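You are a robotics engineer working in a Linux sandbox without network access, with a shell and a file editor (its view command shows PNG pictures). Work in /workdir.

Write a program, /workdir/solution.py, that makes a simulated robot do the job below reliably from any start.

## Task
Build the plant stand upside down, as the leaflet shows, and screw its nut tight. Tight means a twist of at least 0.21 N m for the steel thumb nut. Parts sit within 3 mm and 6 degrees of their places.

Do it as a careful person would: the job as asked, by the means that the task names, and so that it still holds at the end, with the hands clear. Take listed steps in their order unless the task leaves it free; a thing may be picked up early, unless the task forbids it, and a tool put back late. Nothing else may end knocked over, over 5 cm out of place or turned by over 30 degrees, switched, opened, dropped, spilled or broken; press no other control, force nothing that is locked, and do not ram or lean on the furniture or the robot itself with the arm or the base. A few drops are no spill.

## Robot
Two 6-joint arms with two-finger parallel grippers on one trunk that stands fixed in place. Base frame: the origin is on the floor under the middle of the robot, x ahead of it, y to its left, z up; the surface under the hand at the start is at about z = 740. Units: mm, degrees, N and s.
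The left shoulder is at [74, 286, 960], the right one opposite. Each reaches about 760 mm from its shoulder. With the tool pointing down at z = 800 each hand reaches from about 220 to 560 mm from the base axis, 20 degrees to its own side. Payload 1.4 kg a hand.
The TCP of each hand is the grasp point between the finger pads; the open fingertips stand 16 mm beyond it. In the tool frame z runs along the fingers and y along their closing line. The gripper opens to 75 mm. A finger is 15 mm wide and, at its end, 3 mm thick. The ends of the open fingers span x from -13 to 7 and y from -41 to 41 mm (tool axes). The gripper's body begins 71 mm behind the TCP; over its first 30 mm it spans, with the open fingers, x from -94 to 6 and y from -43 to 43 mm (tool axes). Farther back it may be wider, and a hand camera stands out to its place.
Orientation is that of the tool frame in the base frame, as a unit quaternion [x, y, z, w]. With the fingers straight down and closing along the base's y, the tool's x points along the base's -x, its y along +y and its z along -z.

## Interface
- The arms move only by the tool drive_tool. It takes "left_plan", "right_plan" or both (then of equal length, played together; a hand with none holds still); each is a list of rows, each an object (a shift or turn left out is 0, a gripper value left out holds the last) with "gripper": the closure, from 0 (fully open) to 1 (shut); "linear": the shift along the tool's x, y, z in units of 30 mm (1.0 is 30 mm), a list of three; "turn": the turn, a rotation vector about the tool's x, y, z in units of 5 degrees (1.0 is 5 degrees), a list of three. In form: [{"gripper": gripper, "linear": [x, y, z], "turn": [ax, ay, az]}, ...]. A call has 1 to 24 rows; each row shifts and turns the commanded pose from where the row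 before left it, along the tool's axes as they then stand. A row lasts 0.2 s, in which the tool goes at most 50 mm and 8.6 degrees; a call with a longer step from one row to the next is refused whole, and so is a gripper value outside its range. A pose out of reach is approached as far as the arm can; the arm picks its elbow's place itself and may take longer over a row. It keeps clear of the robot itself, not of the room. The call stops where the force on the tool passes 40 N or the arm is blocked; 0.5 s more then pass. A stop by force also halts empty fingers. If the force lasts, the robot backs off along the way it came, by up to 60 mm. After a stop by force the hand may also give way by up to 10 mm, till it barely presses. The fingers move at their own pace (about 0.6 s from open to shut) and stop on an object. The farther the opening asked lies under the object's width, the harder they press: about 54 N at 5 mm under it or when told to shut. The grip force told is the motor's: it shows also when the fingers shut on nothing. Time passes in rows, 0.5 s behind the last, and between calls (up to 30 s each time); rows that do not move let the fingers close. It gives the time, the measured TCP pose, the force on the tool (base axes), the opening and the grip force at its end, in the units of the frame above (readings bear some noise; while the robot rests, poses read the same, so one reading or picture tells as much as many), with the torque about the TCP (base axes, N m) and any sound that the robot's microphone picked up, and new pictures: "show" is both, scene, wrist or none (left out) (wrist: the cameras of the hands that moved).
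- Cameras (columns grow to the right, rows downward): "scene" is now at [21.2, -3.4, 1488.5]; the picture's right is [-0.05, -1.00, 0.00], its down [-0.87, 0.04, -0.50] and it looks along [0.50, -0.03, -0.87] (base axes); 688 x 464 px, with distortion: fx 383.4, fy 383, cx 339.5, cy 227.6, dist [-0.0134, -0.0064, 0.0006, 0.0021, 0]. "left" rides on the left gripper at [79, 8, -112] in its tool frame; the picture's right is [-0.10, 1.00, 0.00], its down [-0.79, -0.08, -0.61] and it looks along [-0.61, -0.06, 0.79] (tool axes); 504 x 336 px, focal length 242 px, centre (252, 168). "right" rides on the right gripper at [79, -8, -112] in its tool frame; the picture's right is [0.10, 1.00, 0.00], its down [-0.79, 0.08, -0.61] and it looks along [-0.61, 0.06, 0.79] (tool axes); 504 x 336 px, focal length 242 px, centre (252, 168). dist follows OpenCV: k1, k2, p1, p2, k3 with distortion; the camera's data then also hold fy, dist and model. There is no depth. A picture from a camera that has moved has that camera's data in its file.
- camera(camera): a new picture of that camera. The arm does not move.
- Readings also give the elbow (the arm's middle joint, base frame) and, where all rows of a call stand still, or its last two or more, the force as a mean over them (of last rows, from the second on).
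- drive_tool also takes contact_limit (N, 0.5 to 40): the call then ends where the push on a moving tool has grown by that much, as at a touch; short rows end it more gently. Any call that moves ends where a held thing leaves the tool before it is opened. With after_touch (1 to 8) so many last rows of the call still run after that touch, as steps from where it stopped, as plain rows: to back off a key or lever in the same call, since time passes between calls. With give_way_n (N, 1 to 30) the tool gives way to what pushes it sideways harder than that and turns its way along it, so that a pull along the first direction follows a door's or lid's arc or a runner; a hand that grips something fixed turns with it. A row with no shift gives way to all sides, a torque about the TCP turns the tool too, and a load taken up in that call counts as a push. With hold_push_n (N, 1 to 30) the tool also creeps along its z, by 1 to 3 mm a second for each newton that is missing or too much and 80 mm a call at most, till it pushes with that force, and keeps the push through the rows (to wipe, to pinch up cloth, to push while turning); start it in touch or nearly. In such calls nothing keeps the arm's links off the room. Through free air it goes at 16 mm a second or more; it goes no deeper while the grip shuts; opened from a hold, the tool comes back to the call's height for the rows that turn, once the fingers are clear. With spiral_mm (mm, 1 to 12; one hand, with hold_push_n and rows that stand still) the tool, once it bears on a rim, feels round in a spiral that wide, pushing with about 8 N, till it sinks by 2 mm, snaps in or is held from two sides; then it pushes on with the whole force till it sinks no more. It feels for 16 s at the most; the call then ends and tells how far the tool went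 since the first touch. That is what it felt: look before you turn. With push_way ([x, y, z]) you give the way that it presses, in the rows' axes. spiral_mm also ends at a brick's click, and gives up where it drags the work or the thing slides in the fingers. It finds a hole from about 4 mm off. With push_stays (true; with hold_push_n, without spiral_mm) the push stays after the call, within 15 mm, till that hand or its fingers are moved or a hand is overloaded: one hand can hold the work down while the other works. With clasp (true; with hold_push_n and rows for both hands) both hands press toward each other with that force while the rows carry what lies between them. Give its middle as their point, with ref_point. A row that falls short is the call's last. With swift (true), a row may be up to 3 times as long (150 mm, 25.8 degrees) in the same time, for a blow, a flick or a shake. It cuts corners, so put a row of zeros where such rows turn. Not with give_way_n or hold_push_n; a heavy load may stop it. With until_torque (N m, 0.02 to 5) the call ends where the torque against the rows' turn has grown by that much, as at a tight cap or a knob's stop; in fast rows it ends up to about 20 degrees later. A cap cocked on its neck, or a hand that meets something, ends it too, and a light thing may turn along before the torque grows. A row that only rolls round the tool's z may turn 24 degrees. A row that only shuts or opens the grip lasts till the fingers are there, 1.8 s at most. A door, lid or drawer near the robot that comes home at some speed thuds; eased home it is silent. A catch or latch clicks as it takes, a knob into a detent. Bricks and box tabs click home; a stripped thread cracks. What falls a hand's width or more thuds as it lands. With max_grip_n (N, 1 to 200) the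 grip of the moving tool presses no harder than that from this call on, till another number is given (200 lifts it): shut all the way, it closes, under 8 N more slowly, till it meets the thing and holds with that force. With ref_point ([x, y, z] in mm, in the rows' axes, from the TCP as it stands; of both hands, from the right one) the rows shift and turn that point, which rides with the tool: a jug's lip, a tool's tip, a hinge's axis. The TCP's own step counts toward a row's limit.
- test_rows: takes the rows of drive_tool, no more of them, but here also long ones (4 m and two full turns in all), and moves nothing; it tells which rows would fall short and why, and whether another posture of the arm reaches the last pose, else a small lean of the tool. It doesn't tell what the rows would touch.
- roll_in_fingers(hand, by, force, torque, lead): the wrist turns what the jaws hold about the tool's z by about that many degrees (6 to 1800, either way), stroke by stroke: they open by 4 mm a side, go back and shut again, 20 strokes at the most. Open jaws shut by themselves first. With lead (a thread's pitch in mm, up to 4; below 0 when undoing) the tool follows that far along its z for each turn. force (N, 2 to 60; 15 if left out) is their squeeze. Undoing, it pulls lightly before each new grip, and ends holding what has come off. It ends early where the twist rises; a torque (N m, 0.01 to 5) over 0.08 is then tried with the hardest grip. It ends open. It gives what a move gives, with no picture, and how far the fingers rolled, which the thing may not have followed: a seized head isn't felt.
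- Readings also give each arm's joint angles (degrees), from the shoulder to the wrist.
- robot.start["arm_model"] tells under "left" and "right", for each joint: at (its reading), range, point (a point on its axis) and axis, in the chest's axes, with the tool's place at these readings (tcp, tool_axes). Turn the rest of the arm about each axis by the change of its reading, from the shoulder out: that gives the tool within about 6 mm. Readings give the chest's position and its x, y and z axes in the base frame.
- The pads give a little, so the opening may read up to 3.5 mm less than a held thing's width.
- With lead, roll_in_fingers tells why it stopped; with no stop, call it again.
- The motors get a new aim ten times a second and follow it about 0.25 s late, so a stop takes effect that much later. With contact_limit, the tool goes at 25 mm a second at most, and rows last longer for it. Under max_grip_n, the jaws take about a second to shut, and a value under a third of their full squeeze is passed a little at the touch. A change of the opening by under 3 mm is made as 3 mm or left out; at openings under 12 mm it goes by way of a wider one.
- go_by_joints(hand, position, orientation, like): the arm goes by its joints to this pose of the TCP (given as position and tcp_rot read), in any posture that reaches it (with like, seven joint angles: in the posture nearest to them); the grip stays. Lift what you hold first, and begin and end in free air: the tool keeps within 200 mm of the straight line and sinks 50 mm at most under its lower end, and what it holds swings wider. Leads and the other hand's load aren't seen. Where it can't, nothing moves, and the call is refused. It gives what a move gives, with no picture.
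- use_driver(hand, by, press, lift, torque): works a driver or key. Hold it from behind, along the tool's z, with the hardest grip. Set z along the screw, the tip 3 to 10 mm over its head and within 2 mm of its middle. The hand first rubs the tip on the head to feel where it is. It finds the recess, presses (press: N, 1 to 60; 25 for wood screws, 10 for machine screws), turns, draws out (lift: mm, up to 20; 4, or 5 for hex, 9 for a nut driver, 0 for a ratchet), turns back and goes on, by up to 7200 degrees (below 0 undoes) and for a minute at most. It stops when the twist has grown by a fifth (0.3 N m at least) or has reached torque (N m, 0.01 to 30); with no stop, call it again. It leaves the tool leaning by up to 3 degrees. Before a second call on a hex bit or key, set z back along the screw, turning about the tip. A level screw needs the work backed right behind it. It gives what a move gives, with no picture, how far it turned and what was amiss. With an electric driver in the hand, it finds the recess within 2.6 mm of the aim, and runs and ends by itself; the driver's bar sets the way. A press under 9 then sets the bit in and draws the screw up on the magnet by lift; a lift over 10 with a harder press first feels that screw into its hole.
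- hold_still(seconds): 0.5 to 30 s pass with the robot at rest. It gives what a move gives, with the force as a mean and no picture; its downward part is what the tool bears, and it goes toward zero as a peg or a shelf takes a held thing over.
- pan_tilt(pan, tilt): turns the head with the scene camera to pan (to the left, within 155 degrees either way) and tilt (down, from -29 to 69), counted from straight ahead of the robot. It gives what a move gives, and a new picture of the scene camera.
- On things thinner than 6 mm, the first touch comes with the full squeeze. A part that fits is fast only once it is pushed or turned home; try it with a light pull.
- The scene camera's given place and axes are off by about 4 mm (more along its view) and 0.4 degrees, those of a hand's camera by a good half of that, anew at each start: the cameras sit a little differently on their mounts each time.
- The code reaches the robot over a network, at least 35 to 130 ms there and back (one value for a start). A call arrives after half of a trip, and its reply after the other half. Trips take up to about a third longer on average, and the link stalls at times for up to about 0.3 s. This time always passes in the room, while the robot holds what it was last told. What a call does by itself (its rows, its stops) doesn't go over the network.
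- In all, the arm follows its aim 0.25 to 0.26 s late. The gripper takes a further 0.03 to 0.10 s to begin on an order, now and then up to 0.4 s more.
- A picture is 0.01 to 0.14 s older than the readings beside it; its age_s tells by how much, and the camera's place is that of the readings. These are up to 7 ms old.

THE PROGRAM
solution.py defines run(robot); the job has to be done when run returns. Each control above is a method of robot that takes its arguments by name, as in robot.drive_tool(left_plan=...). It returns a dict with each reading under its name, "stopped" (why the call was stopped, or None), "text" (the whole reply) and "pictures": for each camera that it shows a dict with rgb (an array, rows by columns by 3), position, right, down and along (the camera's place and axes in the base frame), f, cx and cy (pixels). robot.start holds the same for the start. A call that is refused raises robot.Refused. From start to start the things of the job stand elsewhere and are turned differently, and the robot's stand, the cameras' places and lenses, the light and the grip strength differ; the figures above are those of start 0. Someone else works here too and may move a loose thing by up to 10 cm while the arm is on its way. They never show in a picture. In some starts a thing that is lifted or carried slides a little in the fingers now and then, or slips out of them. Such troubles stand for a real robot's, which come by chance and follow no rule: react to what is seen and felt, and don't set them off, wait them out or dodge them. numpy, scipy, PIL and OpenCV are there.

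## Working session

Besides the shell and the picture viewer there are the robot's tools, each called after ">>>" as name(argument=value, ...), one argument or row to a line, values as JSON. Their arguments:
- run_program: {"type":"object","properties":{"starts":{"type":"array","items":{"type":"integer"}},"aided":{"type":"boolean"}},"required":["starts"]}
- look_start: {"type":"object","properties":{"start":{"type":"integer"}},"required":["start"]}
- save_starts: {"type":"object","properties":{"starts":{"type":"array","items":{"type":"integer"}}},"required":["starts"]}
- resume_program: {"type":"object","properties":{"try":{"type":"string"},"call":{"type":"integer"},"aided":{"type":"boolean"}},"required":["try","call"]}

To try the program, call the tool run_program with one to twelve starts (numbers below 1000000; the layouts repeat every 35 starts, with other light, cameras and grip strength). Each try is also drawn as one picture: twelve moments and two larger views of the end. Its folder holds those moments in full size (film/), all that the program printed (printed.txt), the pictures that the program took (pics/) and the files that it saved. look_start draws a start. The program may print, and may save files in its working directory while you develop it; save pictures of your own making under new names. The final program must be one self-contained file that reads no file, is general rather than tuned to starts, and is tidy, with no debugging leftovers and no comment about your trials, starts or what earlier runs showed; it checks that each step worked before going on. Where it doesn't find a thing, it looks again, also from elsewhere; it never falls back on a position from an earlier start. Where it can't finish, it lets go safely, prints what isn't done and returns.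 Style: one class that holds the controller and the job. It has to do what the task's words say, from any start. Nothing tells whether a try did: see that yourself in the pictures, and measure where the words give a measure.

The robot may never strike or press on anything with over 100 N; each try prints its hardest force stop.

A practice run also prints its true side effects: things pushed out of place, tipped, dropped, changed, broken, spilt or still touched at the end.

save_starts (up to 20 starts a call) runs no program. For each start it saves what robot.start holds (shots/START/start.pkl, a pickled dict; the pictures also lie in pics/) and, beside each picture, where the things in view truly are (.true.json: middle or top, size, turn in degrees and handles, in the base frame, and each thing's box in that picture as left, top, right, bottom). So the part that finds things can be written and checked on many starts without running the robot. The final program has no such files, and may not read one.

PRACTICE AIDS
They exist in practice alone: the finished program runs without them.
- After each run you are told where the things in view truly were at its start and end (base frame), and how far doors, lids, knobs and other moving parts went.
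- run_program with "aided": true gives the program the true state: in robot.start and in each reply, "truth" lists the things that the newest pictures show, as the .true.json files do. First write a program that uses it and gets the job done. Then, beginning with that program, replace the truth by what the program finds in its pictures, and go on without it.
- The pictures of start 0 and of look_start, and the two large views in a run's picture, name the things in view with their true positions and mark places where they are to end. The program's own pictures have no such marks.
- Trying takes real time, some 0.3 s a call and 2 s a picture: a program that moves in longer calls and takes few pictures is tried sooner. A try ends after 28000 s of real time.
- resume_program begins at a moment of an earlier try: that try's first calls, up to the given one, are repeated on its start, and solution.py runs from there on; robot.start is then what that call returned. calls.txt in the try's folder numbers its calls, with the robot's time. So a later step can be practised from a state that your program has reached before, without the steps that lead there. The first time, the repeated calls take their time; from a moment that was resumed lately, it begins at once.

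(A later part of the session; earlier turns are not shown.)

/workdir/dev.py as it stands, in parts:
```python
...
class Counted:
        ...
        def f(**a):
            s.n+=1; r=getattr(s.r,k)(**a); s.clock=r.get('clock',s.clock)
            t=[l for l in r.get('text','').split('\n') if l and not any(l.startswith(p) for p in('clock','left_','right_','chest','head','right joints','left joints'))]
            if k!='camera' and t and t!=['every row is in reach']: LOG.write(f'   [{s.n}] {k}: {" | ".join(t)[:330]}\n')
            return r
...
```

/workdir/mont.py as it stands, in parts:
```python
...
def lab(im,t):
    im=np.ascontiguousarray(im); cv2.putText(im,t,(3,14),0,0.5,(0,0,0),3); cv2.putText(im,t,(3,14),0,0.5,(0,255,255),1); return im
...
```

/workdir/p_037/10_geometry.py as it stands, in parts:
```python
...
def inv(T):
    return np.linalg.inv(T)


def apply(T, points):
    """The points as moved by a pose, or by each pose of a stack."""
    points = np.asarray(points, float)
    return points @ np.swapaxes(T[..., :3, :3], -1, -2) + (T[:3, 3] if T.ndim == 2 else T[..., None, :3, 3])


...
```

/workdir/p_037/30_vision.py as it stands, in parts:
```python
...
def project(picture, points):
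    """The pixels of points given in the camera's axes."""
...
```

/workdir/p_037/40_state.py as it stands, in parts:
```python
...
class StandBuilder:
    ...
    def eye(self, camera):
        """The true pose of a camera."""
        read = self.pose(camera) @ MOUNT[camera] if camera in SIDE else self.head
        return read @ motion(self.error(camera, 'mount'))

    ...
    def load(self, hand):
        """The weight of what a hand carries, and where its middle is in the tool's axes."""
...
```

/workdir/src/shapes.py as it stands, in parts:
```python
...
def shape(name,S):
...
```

>>> run_program(
  starts=[223,224,225,226,227,228,229,230,231,242],
)

```text
start 223: the program ran to its end; ended at 1366 s after 668 calls; force stops 0; side effects: none; picture: runs/037_start223/film.png
truly, at the start (base frame, mm): round stand top middle [528.0, -14.0, 839.0], turned -90.0 degrees; maple cleat middle [329.0, 152.0, 761.0], turned -82.0 degrees; turned pillar middle [529.0, 342.0, 815.0], turned -54.0 degrees; curved walnut leg middle [513.0, -184.0, 810.0], turned 0.0 degrees; curved walnut leg middle [513.0, -240.0, 810.0], turned 0.0 degrees; curved walnut leg middle [513.0, -296.0, 810.0], turned 0.0 degrees; curved walnut leg middle [513.0, -352.0, 810.0], turned 0.0 degrees; brass leg plate middle [601.0, 126.0, 758.0], turned -114.0 degrees; steel thumb nut middle [417.0, 383.0, 760.0], turned -77.0 degrees; leg holder middle [488.0, -269.0, 768.0], turned -90.0 degrees; plant stand board middle [488.0, -15.0, 746.0], turned -90.0 degrees; pillar holder middle [568.0, 276.0, 763.0], turned -90.0 degrees
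truly, at the end (base frame, mm): round stand top middle [390.0, -47.0, 839.0], turned -149.0 degrees; maple cleat middle [390.0, -47.0, 777.0], turned -149.0 degrees; turned pillar middle [390.0, -47.0, 834.0], turned -148.0 degrees; curved walnut leg middle [425.0, -102.0, 904.0], turned -58.0 degrees; curved walnut leg middle [542.0, -236.0, 810.0], turned 10.0 degrees; curved walnut leg middle [445.0, -13.0, 904.0], turned 32.0 degrees; curved walnut leg middle [559.0, -348.0, 810.0], turned 9.0 degrees; brass leg plate middle [601.0, 126.0, 758.0], turned -114.0 degrees; steel thumb nut middle [417.0, 383.0, 760.0], turned -77.0 degrees; leg holder middle [519.0, -268.0, 768.0], turned -80.0 degrees
Stopped: the leg2 is not found. Not fitted: leg2, leg4, plate, nut. The nut is not tight.
fitted ['cleat', 'pillar', 'leg1', 'leg3'] real 1757s cpu 368s

start 224: the program ran to its end; ended at 769 s after 450 calls; force stops 0; side effects: stand plate is still touched; picture: runs/037_start224/film.png
truly, at the start (base frame, mm): round stand top middle [343.0, -124.0, 839.0], turned 104.0 degrees; maple cleat middle [371.0, 101.0, 761.0], turned 136.0 degrees; turned pillar middle [459.0, 377.0, 763.0], turned -96.0 degrees; curved walnut leg middle [453.0, -276.0, 810.0], turned 0.0 degrees; curved walnut leg middle [453.0, -332.0, 810.0], turned 0.0 degrees; curved walnut leg middle [453.0, -388.0, 810.0], turned 0.0 degrees; curved walnut leg middle [453.0, -444.0, 810.0], turned 0.0 degrees; brass leg plate middle [504.0, -115.0, 758.0], turned -10.0 degrees; steel thumb nut middle [302.0, 282.0, 760.0], turned -157.0 degrees; leg holder middle [428.0, -360.0, 768.0], turned -90.0 degrees; plant stand board middle [429.0, -106.0, 746.0], turned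 -90.0 degrees; pillar holder middle [509.0, 184.0, 763.0], turned -90.0 degrees
truly, at the end (base frame, mm): round stand top middle [346.0, 28.0, 839.0], turned 164.0 degrees; maple cleat middle [346.0, 27.0, 777.0], turned 164.0 degrees; turned pillar middle [346.0, 27.0, 833.0], turned 162.0 degrees; curved walnut leg middle [366.0, 89.0, 904.0], turned 72.0 degrees; curved walnut leg middle [285.0, 47.0, 904.0], turned 162.0 degrees; curved walnut leg middle [327.0, -34.0, 904.0], turned -108.0 degrees; curved walnut leg middle [408.0, 8.0, 904.0], turned -18.0 degrees; brass leg plate middle [504.0, -114.0, 804.0], turned -10.0 degrees; steel thumb nut middle [302.0, 282.0, 760.0], turned -157.0 degrees; plant stand board middle [429.0, -106.0, 746.0], turned -90.0 degrees; plant stand leaflet middle [737.0, -169.0, 873.0], turned -98.0 degrees; leg holder middle [428.0, -360.0, 768.0], turned -90.0 degrees; pillar holder middle [509.0, 184.0, 763.0], turned -90.0 degrees
fitted ['cleat', 'pillar', 'leg1', 'leg2', 'leg3', 'leg4'] real 1081s cpu 153s

start 225: the program ran to its end; ended at 990 s after 601 calls; force stops 0; side effects: stand plate is still touched; picture: runs/037_start225/film.png
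truly, at the start (base frame, mm): round stand top middle [427.0, 59.0, 839.0], turned -90.0 degrees; maple cleat middle [250.0, 271.0, 761.0], turned -104.0 degrees; turned pillar middle [472.0, 452.0, 815.0], turned -59.0 degrees; curved walnut leg middle [413.0, -111.0, 810.0], turned 0.0 degrees; curved walnut leg middle [413.0, -167.0, 810.0], turned 0.0 degrees; curved walnut leg middle [413.0, -223.0, 810.0], turned 0.0 degrees; curved walnut leg middle [414.0, -279.0, 810.0], turned 0.0 degrees; brass leg plate middle [456.0, 229.0, 758.0], turned -90.0 degrees; steel thumb nut middle [336.0, 437.0, 760.0], turned -95.0 degrees; plant stand board middle [387.0, 59.0, 746.0], turned -90.0 degrees; leg holder middle [388.0, -195.0, 768.0], turned -90.0 degrees; pillar holder middle [465.0, 350.0, 763.0], turned -90.0 degrees; plant stand leaflet middle [681.0, 156.0, 873.0], turned -95.0 degrees
truly, at the end (base frame, mm): round stand top middle [307.0, 85.0, 839.0], turned -166.0 degrees; maple cleat middle [307.0, 85.0, 777.0], turned -166.0 degrees; turned pillar middle [307.0, 85.0, 833.0], turned 103.0 degrees; curved walnut leg middle [321.0, 22.0, 904.0], turned -77.0 degrees; curved walnut leg middle [244.0, 70.0, 904.0], turned -167.0 degrees; curved walnut leg middle [293.0, 148.0, 904.0], turned 103.0 degrees; curved walnut leg middle [370.0, 99.0, 904.0], turned 13.0 degrees; brass leg plate middle [456.0, 229.0, 804.0], turned -90.0 degrees; pillar holder middle [465.0, 350.0, 763.0], turned -90.0 degrees; plant stand board middle [387.0, 59.0, 746.0], turned -90.0 degrees; plant stand leaflet middle [681.0, 156.0, 873.0], turned -95.0 degrees; leg holder middle [388.0, -195.0, 768.0], turned -90.0 degrees
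fitted ['cleat', 'pillar', 'leg1', 'leg2', 'leg3', 'leg4'] real 1272s cpu 153s

start 226: the program ran to its end; ended at 757 s after 492 calls; force stops 0; side effects: stand plate is still touched; picture: runs/037_start226/film.png
truly, at the start (base frame, mm): round stand top middle [346.0, 9.0, 839.0], turned -66.0 degrees; maple cleat middle [280.0, 302.0, 761.0], turned -92.0 degrees; turned pillar middle [448.0, 349.0, 815.0], turned 87.0 degrees; curved walnut leg middle [453.0, -170.0, 810.0], turned -1.0 degrees; curved walnut leg middle [452.0, -226.0, 810.0], turned -1.0 degrees; curved walnut leg middle [451.0, -282.0, 810.0], turned -1.0 degrees; curved walnut leg middle [451.0, -338.0, 810.0], turned -1.0 degrees; brass leg plate middle [543.0, -77.0, 758.0], turned 18.0 degrees; steel thumb nut middle [360.0, 379.0, 760.0], turned 30.0 degrees; leg holder middle [427.0, -253.0, 768.0], turned -91.0 degrees; plant stand board middle [431.0, 1.0, 746.0], turned -91.0 degrees; pillar holder middle [515.0, 289.0, 763.0], turned -91.0 degrees
truly, at the end (base frame, mm): round stand top middle [354.0, 41.0, 839.0], turned 98.0 degrees; maple cleat middle [354.0, 40.0, 777.0], turned -83.0 degrees; turned pillar middle [354.0, 40.0, 833.0], turned -174.0 degrees; curved walnut leg middle [348.0, 104.0, 904.0], turned 96.0 degrees; curved walnut leg middle [361.0, -24.0, 904.0], turned -84.0 degrees; curved walnut leg middle [290.0, 34.0, 904.0], turned -174.0 degrees; curved walnut leg middle [418.0, 47.0, 904.0], turned 6.0 degrees; brass leg plate middle [542.0, -77.0, 800.0], turned 17.0 degrees; steel thumb nut middle [360.0, 379.0, 760.0], turned 30.0 degrees; plant stand board middle [431.0, 1.0, 746.0], turned -91.0 degrees; plant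 stand leaflet middle [729.0, -94.0, 873.0], turned -94.0 degrees; leg holder middle [427.0, -253.0, 768.0], turned -91.0 degrees; pillar holder middle [515.0, 289.0, 763.0], turned -91.0 degrees
fitted ['cleat', 'pillar', 'leg1', 'leg2', 'leg3', 'leg4'] real 1082s cpu 140s

start 227: the program ran to its end; ended at 884 s after 495 calls; force stops 0; side effects: none; picture: runs/037_start227/film.png
truly, at the start (base frame, mm): round stand top middle [525.0, 40.0, 839.0], turned -87.0 degrees; maple cleat middle [361.0, 205.0, 761.0], turned 122.0 degrees; curved walnut leg middle [517.0, -130.0, 810.0], turned 3.0 degrees; curved walnut leg middle [519.0, -186.0, 810.0], turned 3.0 degrees; curved walnut leg middle [522.0, -242.0, 810.0], turned 3.0 degrees; curved walnut leg middle [524.0, -298.0, 810.0], turned 3.0 degrees; brass leg plate middle [582.0, 204.0, 758.0], turned -92.0 degrees; steel thumb nut middle [369.0, 402.0, 760.0], turned -29.0 degrees; pillar holder middle [552.0, 332.0, 763.0], turned -87.0 degrees; leg holder middle [495.0, -215.0, 768.0], turned -87.0 degrees; plant stand board middle [485.0, 38.0, 746.0], turned -87.0 degrees
truly, at the end (base frame, mm): round stand top middle [373.0, -4.0, 839.0], turned -171.0 degrees; maple cleat middle [373.0, -4.0, 777.0], turned 9.0 degrees; turned pillar middle [373.0, -4.0, 833.0], turned 7.0 degrees; curved walnut leg middle [309.0, -12.0, 904.0], turned -173.0 degrees; curved walnut leg middle [381.0, -68.0, 904.0], turned -83.0 degrees; curved walnut leg middle [437.0, 5.0, 904.0], turned 7.0 degrees; curved walnut leg middle [539.0, -283.0, 810.0], turned 9.0 degrees; brass leg plate middle [582.0, 204.0, 758.0], turned -92.0 degrees; steel thumb nut middle [369.0, 402.0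, 760.0], turned -29.0 degrees; leg holder middle [503.0, -204.0, 768.0], turned -82.0 degrees; pillar holder middle [552.0, 332.0, 763.0], turned -87.0 degrees
Stopped: the leg4 is not found. Not fitted: leg4, plate, nut. The nut is not tight.
fitted ['cleat', 'pillar', 'leg1', 'leg2', 'leg3'] real 1172s cpu 223s

start 228: the program ran to its end; ended at 1102 s after 601 calls; force stops 0; side effects: stand plate is still touched; picture: runs/037_start228/film.png
truly, at the start (base frame, mm): round stand top middle [478.0, 45.0, 839.0], turned -89.0 degrees; maple cleat middle [301.0, 223.0, 761.0], turned -3.0 degrees; turned pillar middle [438.0, 403.0, 815.0], turned 157.0 degrees; curved walnut leg middle [467.0, -126.0, 810.0], turned 1.0 degrees; curved walnut leg middle [468.0, -182.0, 810.0], turned 1.0 degrees; curved walnut leg middle [470.0, -238.0, 810.0], turned 1.0 degrees; curved walnut leg middle [471.0, -294.0, 810.0], turned 1.0 degrees; brass leg plate middle [583.0, 179.0, 758.0], turned -89.0 degrees; steel thumb nut middle [310.0, 355.0, 760.0], turned 82.0 degrees; plant stand board middle [438.0, 44.0, 746.0], turned -89.0 degrees; leg holder middle [444.0, -210.0, 768.0], turned -89.0 degrees; pillar holder middle [511.0, 336.0, 763.0], turned -89.0 degrees
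truly, at the end (base frame, mm): round stand top middle [343.0, -2.0, 839.0], turned -179.0 degrees; maple cleat middle [343.0, -2.0, 777.0], turned 1.0 degrees; turned pillar middle [343.0, -2.0, 833.0], turned 1.0 degrees; curved walnut leg middle [279.0, -3.0, 904.0], turned -179.0 degrees; curved walnut leg middle [344.0, -67.0, 904.0], turned -89.0 degrees; curved walnut leg middle [342.0, 63.0, 904.0], turned 91.0 degrees; curved walnut leg middle [408.0, -1.0, 904.0], turned 1.0 degrees; brass leg plate middle [581.0, 181.0, 802.0], turned -89.0 degrees; steel thumb nut middle [310.0, 355.0, 760.0], turned 82.0 degrees; pillar holder middle [511.0, 336.0, 763.0], turned -89.0 degrees; plant stand leaflet middle [742.0, 82.0, 873.0], turned -91.0 degrees; plant stand board middle [438.0, 44.0, 746.0], turned -89.0 degrees; leg holder middle [444.0, -210.0, 768.0], turned -89.0 degrees
fitted ['cleat', 'pillar', 'leg1', 'leg2', 'leg3', 'leg4'] real 1450s cpu 240s

start 229: the program ran to its end; ended at 755 s after 451 calls; force stops 0; side effects: stand plate is still touched; picture: runs/037_start229/film.png
truly, at the start (base frame, mm): round stand top middle [526.0, 23.0, 839.0], turned -89.0 degrees; maple cleat middle [326.0, 75.0, 761.0], turned -95.0 degrees; turned pillar middle [432.0, 356.0, 775.0], turned -74.0 degrees; curved walnut leg middle [513.0, -147.0, 810.0], turned 1.0 degrees; curved walnut leg middle [514.0, -203.0, 810.0], turned 1.0 degrees; curved walnut leg middle [515.0, -259.0, 810.0], turned 1.0 degrees; curved walnut leg middle [516.0, -315.0, 810.0], turned 1.0 degrees; brass leg plate middle [547.0, 179.0, 758.0], turned -23.0 degrees; steel thumb nut middle [439.0, 313.0, 760.0], turned 153.0 degrees; plant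 stand board middle [486.0, 22.0, 746.0], turned -89.0 degrees; leg holder middle [489.0, -232.0, 768.0], turned -89.0 degrees; pillar holder middle [561.0, 314.0, 763.0], turned -89.0 degrees
truly, at the end (base frame, mm): round stand top middle [374.0, -22.0, 839.0], turned -104.0 degrees; maple cleat middle [375.0, -21.0, 777.0], turned -104.0 degrees; turned pillar middle [375.0, -21.0, 833.0], turned -16.0 degrees; curved walnut leg middle [357.0, -83.0, 904.0], turned -106.0 degrees; curved walnut leg middle [312.0, -4.0, 904.0], turned 164.0 degrees; curved walnut leg middle [392.0, 41.0, 904.0], turned 74.0 degrees; curved walnut leg middle [437.0, -39.0, 904.0], turned -16.0 degrees; brass leg plate middle [544.0, 180.0, 802.0], turned -33.0 degrees; steel thumb nut middle [439.0, 313.0, 760.0], turned 153.0 degrees; pillar holder middle [561.0, 314.0, 763.0], turned -89.0 degrees; plant stand board middle [486.0, 22.0, 746.0], turned -89.0 degrees; plant stand leaflet middle [786.0, 46.0, 873.0], turned -96.0 degrees; leg holder middle [489.0, -232.0, 768.0], turned -89.0 degrees
fitted ['cleat', 'pillar', 'leg1', 'leg2', 'leg3', 'leg4'] real 1030s cpu 126s

start 230: the program ran to its end; ended at 1009 s after 582 calls; force stops 0; side effects: none; picture: runs/037_start230/film.png
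truly, at the start (base frame, mm): round stand top middle [429.0, -37.0, 839.0], turned -89.0 degrees; maple cleat middle [258.0, 11.0, 761.0], turned -115.0 degrees; turned pillar middle [332.0, 197.0, 775.0], turned 96.0 degrees; curved walnut leg middle [415.0, -207.0, 810.0], turned 1.0 degrees; curved walnut leg middle [415.0, -263.0, 810.0], turned 1.0 degrees; curved walnut leg middle [416.0, -319.0, 810.0], turned 1.0 degrees; curved walnut leg middle [417.0, -375.0, 810.0], turned 1.0 degrees; brass leg plate middle [522.0, 135.0, 758.0], turned 34.0 degrees; steel thumb nut middle [486.0, 331.0, 760.0], turned 20.0 degrees; plant stand board middle [389.0, -37.0, 746.0], turned -89.0 degrees; leg holder middle [391.0, -291.0, 768.0], turned -89.0 degrees; pillar holder middle [466.0, 254.0, 763.0], turned -89.0 degrees; plant stand leaflet middle [677.0, -42.0, 873.0], turned -90.0 degrees
truly, at the end (base frame, mm): round stand top middle [327.0, -46.0, 839.0], turned 133.0 degrees; maple cleat middle [327.0, -46.0, 777.0], turned 133.0 degrees; turned pillar middle [327.0, -46.0, 833.0], turned 42.0 degrees; curved walnut leg middle [279.0, -89.0, 904.0], turned -138.0 degrees; curved walnut leg middle [370.0, -95.0, 904.0], turned -48.0 degrees; curved walnut leg middle [375.0, -3.0, 904.0], turned 42.0 degrees; curved walnut leg middle [421.0, -376.0, 810.0], turned 1.0 degrees; brass leg plate middle [522.0, 135.0, 758.0], turned 34.0 degrees; steel thumb nut middle [486.0, 331.0, 760.0], turned 20.0 degrees; leg holder middle [391.0, -291.0, 768.0], turned -89.0 degrees; pillar holder middle [466.0, 254.0, 763.0], turned -89.0 degrees
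Stopped: the leg4 is not found. Not fitted: leg4, plate, nut. The nut is not tight.
fitted ['cleat', 'pillar', 'leg1', 'leg2', 'leg3'] real 1363s cpu 224s

start 231: the program ran to its end; ended at 950 s after 450 calls; force stops 0; side effects: none; picture: runs/037_start231/film.png
truly, at the start (base frame, mm): round stand top middle [305.0, -43.0, 839.0], turned -131.0 degrees; maple cleat middle [301.0, 178.0, 761.0], turned -117.0 degrees; turned pillar middle [481.0, 337.0, 815.0], turned 29.0 degrees; curved walnut leg middle [427.0, -216.0, 810.0], turned 0.0 degrees; curved walnut leg middle [427.0, -272.0, 810.0], turned 0.0 degrees; curved walnut leg middle [427.0, -328.0, 810.0], turned 0.0 degrees; curved walnut leg middle [427.0, -384.0, 810.0], turned 0.0 degrees; brass leg plate middle [511.0, 129.0, 758.0], turned 134.0 degrees; steel thumb nut middle [389.0, 212.0, 760.0], turned 154.0 degrees; plant stand board middle [403.0, -46.0, 746.0], turned -90.0 degrees; leg holder middle [402.0, -300.0, 768.0], turned -90.0 degrees; pillar holder middle [483.0, 244.0, 763.0], turned -90.0 degrees; plant stand leaflet middle [688.0, -64.0, 873.0], turned -93.0 degrees
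truly, at the end (base frame, mm): round stand top middle [305.0, -43.0, 839.0], turned -131.0 degrees; maple cleat middle [305.0, -43.0, 777.0], turned -131.0 degrees; turned pillar middle [305.0, -44.0, 833.0], turned 48.0 degrees; curved walnut leg middle [428.0, -314.0, 810.0], turned -25.0 degrees; curved walnut leg middle [483.0, -285.0, 765.0], turned 103.0 degrees; curved walnut leg middle [348.0, 5.0, 904.0], turned 48.0 degrees; curved walnut leg middle [521.0, -354.0, 759.0], turned -46.0 degrees; brass leg plate middle [511.0, 129.0, 758.0], turned 134.0 degrees; steel thumb nut middle [389.0, 212.0, 760.0], turned 154.0 degrees; leg holder middle [374.0, -380.0, 768.0], turned -112.0 degrees; pillar holder middle [483.0, 244.0, 763.0], turned -90.0 degrees
Stopped: the leg1 is not found. Not fitted: leg1, leg2, leg4, plate, nut. The nut is not tight.
fitted ['cleat', 'pillar', 'leg3'] real 1150s cpu 296s

start 242: the program ran to its end; ended at 1569 s after 944 calls; force stops 0; side effects: stand plate is still touched; picture: runs/037_start242/film.png
truly, at the start (base frame, mm): round stand top middle [272.0, -401.0, 839.0], turned -136.0 degrees; maple cleat middle [204.0, -226.0, 761.0], turned -41.0 degrees; turned pillar middle [434.0, -11.0, 815.0], turned 86.0 degrees; curved walnut leg middle [138.0, -507.0, 810.0], turned -46.0 degrees; curved walnut leg middle [98.0, -545.0, 810.0], turned -46.0 degrees; curved walnut leg middle [57.0, -584.0, 810.0], turned -46.0 degrees; curved walnut leg middle [17.0, -623.0, 810.0], turned -46.0 degrees; brass leg plate middle [446.0, -320.0, 758.0], turned -25.0 degrees; steel thumb nut middle [507.0, -96.0, 760.0], turned -68.0 degrees; leg holder middle [60.0, -546.0, 768.0], turned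 -136.0 degrees; pillar holder middle [510.0, -230.0, 763.0], turned -136.0 degrees; plant stand board middle [245.0, -372.0, 746.0], turned -136.0 degrees; plant stand leaflet middle [474.0, -568.0, 873.0], turned -134.0 degrees
truly, at the end (base frame, mm): round stand top middle [312.0, -430.0, 839.0], turned -46.0 degrees; maple cleat middle [312.0, -430.0, 777.0], turned 133.0 degrees; turned pillar middle [312.0, -430.0, 833.0], turned 132.0 degrees; curved walnut leg middle [360.0, -387.0, 904.0], turned 42.0 degrees; curved walnut leg middle [264.0, -474.0, 904.0], turned -138.0 degrees; curved walnut leg middle [269.0, -382.0, 904.0], turned 132.0 degrees; curved walnut leg middle [356.0, -478.0, 904.0], turned -48.0 degrees; brass leg plate middle [446.0, -320.0, 805.0], turned -26.0 degrees; steel thumb nut middle [507.0, -96.0, 760.0], turned -68.0 degrees; pillar holder middle [510.0, -230.0, 763.0], turned -136.0 degrees; plant stand board middle [245.0, -372.0, 746.0], turned -136.0 degrees; plant stand leaflet middle [474.0, -568.0, 873.0], turned -134.0 degrees
fitted ['cleat', 'pillar', 'leg1', 'leg3', 'leg4', 'leg2'] real 2284s cpu 317s
```

```bash
cd /workdir; for s in 223 227 230 231; do echo == $s; grep -E "DROPPED|PUT OFF|move part|put down|took|take leg|enter .* False|stopped|shove|locate leg|_done|TRAVEL|MISSED.*rack" runs/037_start$s/log.txt | sed -n '/pillar_done/,$p' | sed -E 's/look (left|right|scene) .*MISSED/\1 MISSED/' | cut -c1-110 | awk '/MISSED/{if(++m>2)next} !/MISSED/{m=0} {print}' | head -34; done
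```

```text
== 223
[121 206s] MARK pillar_done
[121 206s] take leg1 right lean 26 [22.6  0.  29. ]
[133 220s]  took True gap 13.2 [ 0.6 -0.  -0.3  0.   0.2  0. ]
[137 230s] DROPPED leg1 row 3 [491.1 -74.2 908.6]
[138 232s] TRAVEL FAILED right [432.7  20.8 952.8]
[144 248s] locate leg1 True
[144 248s] shove leg1 [314.8 -73.7 760.3]
[144 248s]  shoved False
[169 336s] locate leg1 True
[169 336s] move part leg1 [ 514.  -155.3  775.7] -> [380.1 134.6 777.1] [0.4 0.7 0.5]
[169 336s] take leg1 right lean 100 [17.2  0.  25.3]
[176 354s]  took True gap 13.1 [-0.9 -0.  -0.3  0.  -0.4  0. ]
[192 388s] locate leg1 True
[192 388s] take leg1 left lean 30 [22.   0.  28.9]
[199 400s]  took True gap 13.4 [ 0.7  0.   0.6 -0.   0.2  0. ]
[234 436s] MARK leg1_done
[234 436s] take leg2 right lean 26 [22.6  0.  29. ]
[245 449s]  took True gap 13.2 [-0.7 -0.   0.2 -0.   0.   0. ]
[250 460s] DROPPED leg2 row 1 [ 523.6 -196.8  883.7]
[251 461s] TRAVEL FAILED right [431.8  21.8 953.7]
[264 494s] locate leg2 True
[275 517s]  took True gap 6.9 [ 0.4  0.   0.4 -0.1  0.1  0. ]
[284 528s] take leg2 left lean 22 [23.3  0.  34. ]
[295 545s]  took False gap 28.1 
[341 682s] locate leg2 False
[341 682s] PUT OFF the leg2 is not found
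[341 682s] take leg3 right lean 30 [27.  0. 28.]
[352 698s]  took True gap 13.3 [-0.5  0.  -1.4 -0.  -0.  -0. ]
[396 756s] enter leg3 False
[428 811s] enter leg3 False
[486 867s] MARK leg3_done
[498 891s]  took True gap 6.9 [ 0.8  0.   1.5  0.1 -0.1  0.1]
[507 903s] take leg4 right lean 18 [19.9  0.  36.3]
[518 916s]  took True gap 13.3 [-0.8  0.   1.1 -0.   0.3 -0. ]
== 227
[116 166s] MARK pillar_done
[116 166s] take leg1 right lean 30 [27.  0. 28.]
[135 179s]  took True gap 13.2 [-2.1 -0.  -0.1 -0.  -0.3  0. ]
[140 189s] DROPPED leg1 row 3 [ 539.7 -107.2  904.1]
[141 190s] TRAVEL FAILED right [460.8  16.5 954.4]
[149 215s] locate leg1 True
[149 215s] move part leg1 [ 513.8 -109.5  784.3] -> [359.  203.5 758.8] [0.5 0.9 0. ]
[149 215s] take leg1 right lean 131 [ 40.6 -11.1  39.4]
[156 231s]  took True gap 23.8 [-4.1 -0.  -0.1 -0.  -0.7  0. ]
[172 264s] locate leg1 True
[172 264s] take leg1 left lean 90 [ 44.5 -11.5  46. ]
[179 278s]  took True gap 24.0 [-0.1  0.  -0.1 -0.  -0.1  0. ]
[199 308s] MARK leg1_done
[199 308s] take leg2 right lean 30 [27.  0. 28.]
[208 319s]  took True gap 13.2 [-1.   0.  -0.2  0.  -0.2  0. ]
[241 355s] MARK leg2_done
[241 355s] take leg3 right lean 22 [19.3  0.  36.3]
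[250 365s]  took True gap 13.3 [-0.3  0.  -1.2  0.  -0.1 -0. ]
[254 373s] DROPPED leg3 row 1 [ 501.1 -164.2  869.3]
[255 375s] TRAVEL FAILED right [408.5  57.5 957.1]
[262 393s] locate leg3 True
[262 393s] move part leg3 [ 530.5 -222.4  776.9] -> [385.8 172.5 777. ] [0.4 0.7 0.5]
[262 393s] take leg3 right lean 100 [17.2  0.  25.3]
[269 409s]  took True gap 13.3 [-0.4 -0.  -0.7  0.   0.   0. ]
[286 445s] locate leg3 True
[295 462s]  took True gap 6.8 [ 0.2 -0.   1.5 -0.  -0.2 -0.1]
[304 473s] take leg3 left lean 22 [23.3  0.  34. ]
[311 484s]  took True gap 13.2 [-0.3 -0.  -0.8  0.  -0.   0. ]
[340 511s] MARK leg3_done
[351 533s]  took True gap 6.8 [ 1.2  0.   1.5 -0.2  0.   0. ]
[360 543s] take leg4 right lean 22 [23.3  0.  39. ]
[367 552s]  took True gap 13.2 [ 0.9  0.  -0.1 -0.   0.1 -0. ]
[371 561s] DROPPED leg4 row 1 [ 509.4 -241.7  869.9]
[372 562s] TRAVEL FAILED right [375.9  44.3 963.8]
== 230
[138 196s] MARK pillar_done
[138 196s] take leg1 right lean 18 [23.9  0.  38.9]
[147 209s]  took True gap 13.3 [-0.3 -0.   0.6  0.   0.2 -0. ]
[151 219s] DROPPED leg1 row 6 [345.3 -24.3 922.6]
[152 220s] TRAVEL FAILED right [356.9 -23.6 963.6]
[152 220s] TRAVEL FAILED right [ 234.4 -506.2 1010. ]
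[159 239s] locate leg1 True
[173 268s]  took True gap 6.8 [-1.1 -0.   0.9  0.1  0.1  0.3]
[182 278s] take leg1 right lean 89 [ 16.7 -12.8  21.5]
[190 293s]  took True gap 37.4 [ 0.9  0.  -1.5 -0.   0.1 -0. ]
[213 323s] MARK leg1_done
[213 323s] take leg2 right lean 30 [27.  0. 28.]
[224 337s]  took True gap 13.3 [-1.5 -0.  -0.7  0.  -0.3  0. ]
[281 399s] MARK leg2_done
[292 422s]  took True gap 6.8 [-0.3 -0.   1.   0.   0.1  0.2]
[301 433s] take leg3 right lean 18 [23.9  0.  38.9]
[309 442s]  took True gap 13.3 [-0.1  0.   0.9  0.   0.  -0. ]
[314 457s] DROPPED leg3 row 6 [ 430.9 -138.1  936.3]
[315 458s] TRAVEL FAILED right [284.6 -11.9 962.3]
[326 485s] locate leg3 True
[340 541s]  took True gap 6.8 [-2.  -0.1  3.6  0.4 -0.3  0.3]
[349 553s] take leg3 right lean 88 [18.4 12.9 21.7]
[357 566s]  took True gap 37.4 [-1.3 -0.   1.5  0.  -0.2 -0. ]
[362 576s] move part leg3 [358.3  -8.8 925.8] -> [361.5 143.3 759. ] [0. 1. 0.]
[378 630s] locate leg3 True
[391 652s]  took True gap 6.8 [ 0.8 -0.   1.3 -0.   0.1  0.1]
[400 665s] take leg3 left lean 73 [46.3 12.9 48.9]
[407 674s]  took True gap 24.5 [-0.5  0.   0.1 -0.   0.2 -0. ]
[465 749s] MARK leg3_done
[482 781s]  took True gap 6.8 [ 0.3  0.   1.2 -0.  -0.1 -0.1]
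[491 792s] take leg4 right lean 18 [19.9  0.  36.3]
[498 800s]  took True gap 13.3 [ 0.1  0.   0.2 -0.   0.  -0. ]
[503 812s] DROPPED leg4 row 1 [ 405.1 -344.4  844.7]
[504 813s] TRAVEL FAILED right [293.7 -13.8 960.8]
== 231
[106 160s] MARK pillar_done
[106 160s] take leg1 right lean 18 [23.9  0.  38.9]
[116 170s]  took True gap 13.1 [ 1.3 -0.   0.6 -0.   0.3 -0. ]
[120 180s] DROPPED leg1 row 1 [ 424.4 -135.   876.2]
[121 181s] TRAVEL FAILED right [341.5  -5.6 962.6]
[136 221s] right MISSED rack
[148 254s] right MISSED rack,leg1
[164 291s] locate leg1 False
[164 291s] PUT OFF the leg1 is not found
[164 291s] take leg2 right lean 26 [22.6  0.  29. ]
[167 297s] right MISSED rack
[169 298s] right MISSED rack
[171 301s]  took True gap 13.3 [ 0.3 -0.   1.2  0.   0.2  0. ]
[173 303s] right MISSED rack
[174 305s] DROPPED leg2 row 3 [ 391.8 -164.3  871.4]
[175 307s] TRAVEL FAILED right [273.2  -9.3 954. ]
[196 364s] right MISSED rack,leg1
[199 375s] left MISSED rack,leg2,leg1
[205 387s] locate leg2 True
[233 467s] left MISSED leg1,rack
[236 475s] right MISSED rack
[238 483s] locate leg1 True
[238 483s] shove leg2 [242.6  -4.5 731. ]
[238 483s]  shoved False
[256 536s] left MISSED rack
[266 557s] left MISSED rack,leg2
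[288 619s] locate leg2 False
[288 619s] PUT OFF the leg2 is not found
[288 619s] take leg3 right lean 18 [23.9  0.  38.9]
[291 626s] right MISSED rack
[293 627s] right MISSED rack
[299 633s]  took True gap 13.1 [ 0.5  0.   1.3 -0.   0.2 -0. ]
[301 635s] right MISSED rack
[303 640s] right MISSED rack
```

```bash
cd /workdir; export OMP_NUM_THREADS=1 OPENBLAS_NUM_THREADS=1; sed -n 1,135p p/50_seeing.py; grep -n -A14 "def loosen" p/40_state.py; cat > w6.py <<'E'
from lib import *
def crops(cases,nh=2,R=110,px=330,over=False):
  ims=[]
  for run,at,lo,hi in cases:
    ks=[k for k in sorted(int(f[:-4]) for f in os.listdir(f'runs/{run}/pk')) if lo<=k<=hi]; got=[]
    for n in ks:
        b,p=load(run,n); v=apply(inv(b.eye(p['camera'])),np.array(at,float))
        if v[2]<50: continue
        u=project(p,v[None])[0]; H,W=p['rgb'].shape[:2]
        if 30<u[0]<W-30 and 30<u[1]<H*(1 if p['camera']=='scene' else .7)-20: got.append((p['camera']=='scene',v[2],n,p,u))
    got.sort(key=lambda g:g[:3]); pick=[g for g in got if not g[0]][:nh]+[g for g in got if g[0]][-1:]
    for _,z,n,p,u in pick:
        r=int(R*p['f']/z); im=np.pad(p['rgb'][:,:,::-1],((r,r),(r,r),(0,0)))[int(u[1]):int(u[1])+2*r,int(u[0]):int(u[0])+2*r]
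        ims.append(lab(cv2.resize((255*(im/255.)**.75).astype(np.uint8),(px,px),interpolation=cv2.INTER_CUBIC),f'{run[-3:]} {n} {p["camera"]} {z:.0f}'))
    ims+= [np.zeros((px,px,3),np.uint8)]*(nh+1-len(pick))
  w=2*(nh+1) if len(cases)>1 else nh+1; ims+=[np.zeros((px,px,3),np.uint8)]*(-len(ims)%w)
  cv2.imwrite('v/m.png',np.vstack([np.hstack(ims[i:i+w]) for i in range(0,len(ims),w)]))
if __name__=='__main__':
  crops([('037_start230',(410,-376,790),504,600),('037_start227',(530,-283,790),372,500),('037_start223',(530,-236,790),252,284),('037_start231',(410,-300,790),121,164)],px=300)
E
python w6.py
```

```text
    # ------------------------------------------------------------ seeing

    def snap(self, camera):
        return self.note(camera, self.robot.camera(camera=camera)['pictures'][camera])

    def note(self, camera, picture):
        """Takes over the readings that come with a picture."""
        if camera in SIDE:
            self.joints[camera] = joints_for(camera, camera_reading(picture) @ inv(MOUNT[camera]))
        else:
            self.head = camera_reading(picture)
        return {**picture, 'camera': camera}

    def robot_faces(self, camera):
        """The triangles of the robot that can stand in a camera's way."""
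        faces = [faces_of([BEAM])]
        for hand in SIDE:
            opening = self.opening(hand) - 2.5 * bool(self.held(hand))
            faces.append(apply(self.pose(hand), fingers_mesh(opening, FINGER_BULK)['faces']))
            faces.append(faces_of(moved_solids(self.pose(hand), [PALM]) if hand == camera else self.arm_solids(hand)))
        return np.concatenate(faces)

    def screen(self, picture, leave_out):
        """The triangles of everything but some things, in a camera's axes."""
        if 'robot' not in picture:
            picture['robot'] = apply(inv(self.eye(picture['camera'])), self.robot_faces(picture['camera']))
        view = inv(self.eye(picture['camera']))
        return np.concatenate([picture['robot']] + [apply(view @ self.pose(other), MESH[kind_of(other)]['faces'])
                                                    for other in self.local if other not in [*leave_out, 'board']])

    def free_view(self, picture, things):
        """A mask of the pixels that neither the robot nor these things cover."""
        solids = [BEAM] + self.solids(things)
        for hand in SIDE:
            solids += moved_solids(self.pose(hand), [PALM, *finger_solids(self.opening(hand))])
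            solids += self.arm_solids(hand) * (hand != picture['camera'])
        return 1 - cv2.dilate(cover(picture, moved_solids(inv(self.eye(picture['camera'])), solids)), np.ones((3, 3)))

    def fit(self, picture, name, leeway=0):
        """Fits a thing's outline near where it is expected."""
        slopes = self.relative_slopes(name, self.eye_slopes(picture['camera']))
        return fit_outline(picture, MESH[kind_of(name)], inv(self.eye(picture['camera'])) @ self.pose(name),
                           slopes @ (self.covariance + leeway) @ slopes.T, self.screen(picture, [name]), self.rng,
                           6 if name == 'board' else 2.5)

    def mishap(self, name):
        """How far a part may have slid or been pushed without notice."""
        parent = self.parent[name]
        if parent in SIDE:
            return self.leeway(name, (3, 0.3, 3.5), (0.8, 7, 0.8), self.pose(parent))
        if parent == 'board':
            return self.leeway(name, (5, 5, 0.2), (0.3, 0.3, 5))
        if name in self.unsettled:
            return self.leeway(name, (0.5, 0.5, 4), (2, 2, 1.5))
        if name in self.fitted:
            return self.leeway(name, (0.2, 0.2, 4), (0.6, 0.6, 1)) + self.leeway('top', (3, 3, 0), (0, 0, 3))
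        return self.leeway(name, (1.5, 1.5, 4), (1.5, 1.5, 2))

    def slides(self, name):
        """Other poses on its parent that a held part, or one let go over its seat, may have slid to."""
        local = self.local[name]
        if self.parent[name] in SIDE:
            downward = unit(-self.pose(self.parent[name])[2, :3] * [1, 0, 1])
            return [shift(*mm * downward) @ shift(z=8) @ ry(angle) @ shift(z=-8) @ local
                    for mm, angle in zip(*grid([0, 6, 12, 18, 24], [0, -12, 12]))]
        if name in self.unsettled:
            above = (inv(self.unsettled[name]) @ local)[2, 3]
            heights = np.arange(0, above + 6, 5)
            if name not in LEGS:
                return list(local @ shift(z=heights - above))
            return [self.unsettled[name] @ shift(z=z) @ LEG_SAG @ ry(sag) for z in heights for sag in (0, 4, 9) if 3 * sag <= z]
        return []

    def slid(self, picture, name, expected):
        """Tries the ways in which a part may have slid. If one fits clearly better, the part is taken to sit so."""
        before, support = self.local[name], expected['support'] if expected and expected['length'] > 12 else 0
        best = (evidence(expected) + 4, before)
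        for local in self.slides(name) if support < 0.8 else []:
            self.local[name] = local
            fit = self.fit(picture, name, self.mishap(name))
            if evidence(fit) > best[0] and fit['support'] - 6 / fit['length'] > max(0.52, support + 0.06):
                best = (evidence(fit), inv(self.pose(self.parent[name])) @ self.eye(picture['camera']) @ fit['pose'])
        self.local[name] = best[1]
        if best[1] is not before:
            self.covariance += self.mishap(name)
        return best[1] is not before

    def measure(self, picture, name):
        """Takes in what a picture shows of a thing, or notes that it is not where it should show."""
        fit = self.fit(picture, name)
        if self.slid(picture, name, fit):
            fit = self.fit(picture, name)
        if fit is None or fit['length'] < 12:
            return
        if name in PARTS and fit['length'] > 40 and (fit['support'] < 0.55 or fit['surprise'] > 25):
            wider = self.fit(picture, name, self.mishap(name))
            if wider and wider['support'] > max(0.52, fit['support'] + (0.1 if fit['surprise'] < 25 else -0.02)):
                self.covariance += self.mishap(name)
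                fit = wider
        if fit['support'] > 0.42 and fit['surprise'] < 40:
            self.fuse(self.relative_slopes(name, self.eye_slopes(picture['camera'])), fit['information'], fit['vector'])
            self.seen.add(name)
            self.missed.discard(name)
        elif fit['length'] > 30:
            self.missed.add(name)

    def measure_fingers(self, picture):
        """The open fingers show how the hand's camera sits on its mount."""
        hand = picture['camera']
        mount = MOUNT[hand] @ motion(self.error(hand, 'mount'))
        slopes = np.zeros((6, len(self.errors)))
        slopes[:, self.slot[hand, 'mount']] = -adjoint(mount)
        fit = fit_outline(picture, fingers_mesh(self.opening(hand), FINGER), inv(mount),
                          slopes @ self.covariance @ slopes.T, apply(inv(mount), faces_of([PALM])), self.rng)
        if fit and fit['support'] > 0.55:
            self.fuse(slopes, fit['information'] / 6, fit['vector'] / 6)
            self.finger_looks[hand] += 1

    def orient(self, picture):
        """Finds roughly how a camera looks at the board while that is too unsure to fit things one by one."""
        camera = picture['camera']
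        slopes = self.relative_slopes('board', self.eye_slopes(camera))
        covariance = slopes @ self.covariance @ slopes.T
        if np.degrees(np.sqrt(np.trace(covariance[3:, 3:]))) < 1.0:
            return True
        view = inv(self.eye(camera))
        fit = fit_outline(halved(picture), self.whole('board'), view @ self.pose('board'), covariance,
                          apply(view, self.robot_faces(camera)), self.rng, 3)
        if fit is None or fit['length'] < 80 or fit['support'] < 0.45:
            return False
        self.fuse(slopes, fit['information'] / 40, fit['vector'] / 40)
        return True

    def take_in(self, picture, leave_out=()):
        """Measures everything that a picture shows: first what is fixed, then the rest by size."""
140:    def loosen(self, name, mm, degrees, about=None):
141-        self.covariance += self.leeway(name, mm, degrees, about)
142-
143-    def constrain(self, name, other, wanted, mm, degrees):
144-        """Takes in that a thing or a tool stands at a pose on another, within a spread along its own axes."""
145-        information = inv(spread(mm, degrees))
146-        miss = twist(inv(self.pose(name)) @ self.pose(other) @ wanted)
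147-        self.fuse(self.relative_slopes(name, self.slopes(other)), information, information @ miss)
148-
149-    def riders(self, carrier):
150-        """A hand or a thing, followed by all that rides on it."""
151-        return [carrier] + [rider for name in self.parent if self.parent[name] == carrier for rider in self.riders(name)]
152-
153-    def held(self, hand):
154-        return next((name for name in self.parent if self.parent[name] == hand), None)
```

View /workdir/v/m.png

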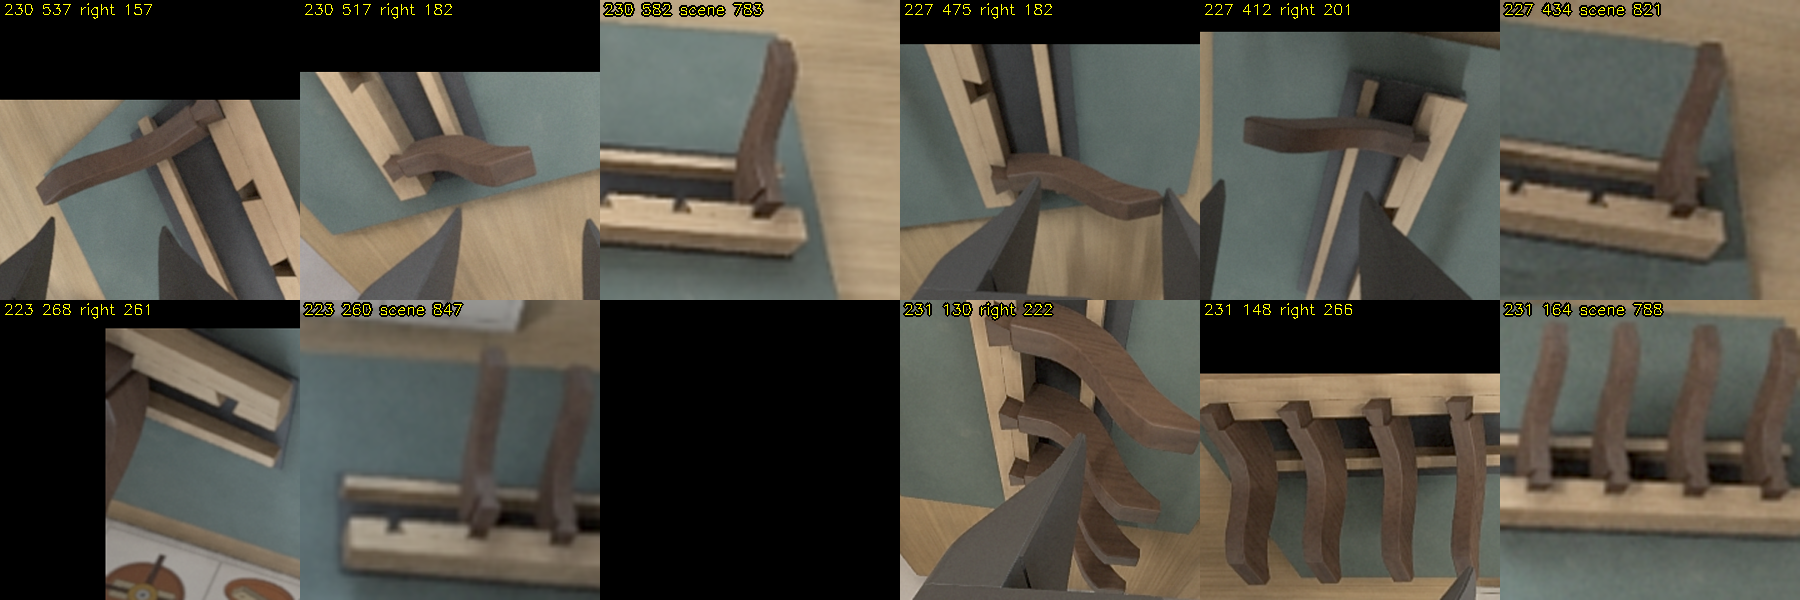

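```bash
cd /workdir; export OMP_NUM_THREADS=1 OPENBLAS_NUM_THREADS=1; sed -n 135,150p p/50_seeing.py; cat runs/037_start*/log.txt runs/036_start*/log.txt | grep -c "find leg. True"; for s in 223 231; do grep -E "find leg. True|locate leg" runs/037_start$s/log.txt | cut -c1-120 | head -14; done; for f in runs/037_start*/log.txt runs/036_start*/log.txt; do grep -B3 "locate leg. True" $f | grep "find leg. True" | tail -n +1 | sed -E 's/.*\] yaw (.*) tilt ([0-9]+) .*leg.:([0-9.]+).*/t\2:\3/' | tr '\n' ' '; echo; done; python ov.py 037_start223 2 1.2 142 144
```

```text
        """Measures everything that a picture shows: first what is fixed, then the rest by size."""
        camera = picture['camera']
        self.seen = set()
        if camera in SIDE:
            if self.finger_looks[camera] < 3 and self.opening(camera) > 70 and not self.held(camera):
                self.measure_fingers(picture)
            if not self.orient(picture):
                return picture
        for name in ['board', *HOLDERS, *PARTS]:
            if name in self.local and name not in leave_out:
                self.measure(picture, name)
        return picture

    def look(self, camera, leave_out=()):
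        return self.take_in(self.snap(camera), leave_out)

302
[140 236s] find leg1 True [202.9 273.2 779.5] yaw 56 tilt 143 leg1:0.47/39/0
[142 241s] find leg1 True [250.   91.  771.5] yaw 69 tilt 147 leg1:0.51/86/13 WIDE-leg1:0.53/86/14
[144 248s] find leg1 True [314.8 -73.7 760.3] yaw 37 tilt 71 leg1:0.61/79/0
[144 248s] locate leg1 True
[148 266s] find leg1 True [316.3  12.6 759.4] yaw -21 tilt 84 leg1:0.45/108/1 WIDE-leg1:0.46/109/1
[167 326s] find leg1 True [ 514.6 -156.2  775.6] yaw 7 tilt 56 leg1:0.62/94/0
[169 336s] find leg1 True [ 514.  -155.3  775.7] yaw 5 tilt 56 leg1:0.62/216/0
[169 336s] locate leg1 True
[190 381s] find leg1 True [382.2 140.2 774.3] yaw 61 tilt 56 leg1:0.68/245/0
[192 388s] find leg1 True [382.2 141.5 775.5] yaw 59 tilt 56 leg1:0.81/107/0
[192 388s] locate leg1 True
[253 465s] find leg2 True [202.3 273.4 779.4] yaw 55 tilt 144 leg2:0.49/39/0
[256 472s] find leg2 True [253.8 426.3 791.6] yaw -101 tilt 135 leg2:0.76/149/9
[262 486s] find leg2 True [348.6 667.8 762.4] yaw 55 tilt 60 leg2:0.48/50/0 WIDE-leg2:0.48/50/0
[123 185s] find leg1 True [ 528.8 -238.6  791.9] yaw 172 tilt 145 leg1:0.42/63/0 WIDE-leg1:0.43/66/0
[134 215s] find leg1 True [ 416.6 -213.8  795.4] yaw 2 tilt 62 leg1:0.57/217/1
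[139 233s] find leg1 True [189.4 259.4 770.3] yaw -111 tilt 55 leg1:0.44/39/0
[155 270s] find leg1 True [593.4 627.2 767.6] yaw 80 tilt 60 leg1:0.59/61/1
[157 273s] find leg1 True [602.2 628.9 764.5] yaw 81 tilt 62 leg1:0.51/195/3 WIDE-leg1:0.51/196/2
[164 291s] locate leg1 False
[177 310s] find leg2 True [201.5 -87.8 747.9] yaw 123 tilt 81 leg2:0.49/30/1
[192 350s] find leg2 True [227.5 -70.6 780.1] yaw -90 tilt 144 leg2:0.52/78/0 WIDE-leg2:0.52/78/0
[194 355s] find leg2 True [ 238.  -293.2  769.7] yaw 66 tilt 64 leg2:0.44/144/0 WIDE-leg2:0.53/207/0
[199 375s] find leg2 True [185.9 244.2 768.4] yaw -112 tilt 57 leg2:0.70/77/0
[202 380s] find leg2 True [198.4 249.5 770.1] yaw -110 tilt 59 leg2:0.53/216/1 WIDE-leg2:0.54/214/1
[205 387s] find leg2 True [239.5  -3.9 736.4] yaw 99 tilt 127 leg2:0.52/130/9 WIDE-leg2:0.55/124/8
[205 387s] locate leg2 True
[207 394s] find leg1 True [198.3 -75.5 749.4] yaw 118 tilt 84 leg1:0.44/65/1 WIDE-leg1:0.43/63/0
t147:0.53 t71:0.61 t56:0.62 t56:0.62 t56:0.68 t56:0.81 t60:0.48 t56:0.65 t58:0.56 
t57:0.67 t56:0.79 t55:0.79 t56:0.76 t90:0.74 t92:0.75 t89:0.64 t91:0.72 
t98:0.74 t98:0.64 t85:0.54 t99:0.60 t107:0.60 t98:0.75 
t56:0.49 t57:0.55 t56:0.79 t56:0.70 t90:0.68 t90:0.61 t91:0.60 t91:0.54 
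t98:0.61 t99:0.43 t92:0.81 t91:0.79 t56:0.49 t56:0.51 t56:0.82 t56:0.81 
t56:0.79 t56:0.70 t55:0.77 t56:0.81 t145:0.57 t101:0.73 t144:0.74 t103:0.67 t97:0.73 t95:0.67 t90:0.65 t89:0.74 t91:0.65 t89:0.71 
t91:0.72 t91:0.79 t92:0.76 t91:0.71 t92:0.51 t91:0.74 t93:0.80 t91:0.74 t98:0.73 t97:0.75 
t89:0.69 t90:0.63 t86:0.57 t91:0.67 t90:0.68 t91:0.69 
t59:0.54 t127:0.55 t139:0.81 t133:0.72 
t90:0.65 t91:0.64 t92:0.80 t91:0.76 t57:0.69 t57:0.57 t58:0.78 t56:0.83 t53:0.84 t61:0.67 t59:0.55 t101:0.42 t93:0.68 t95:0.61 t90:0.71 t91:0.81 t56:0.78 t57:0.78 


t92:0.64 t92:0.69 
t90:0.61 t90:0.80 
t87:0.53 t91:0.65 t94:0.76 t89:0.78 

t93:0.77 t93:0.81 

t88:0.65 t89:0.82 t90:0.77 t90:0.81 
t93:0.63 t93:0.73 
```

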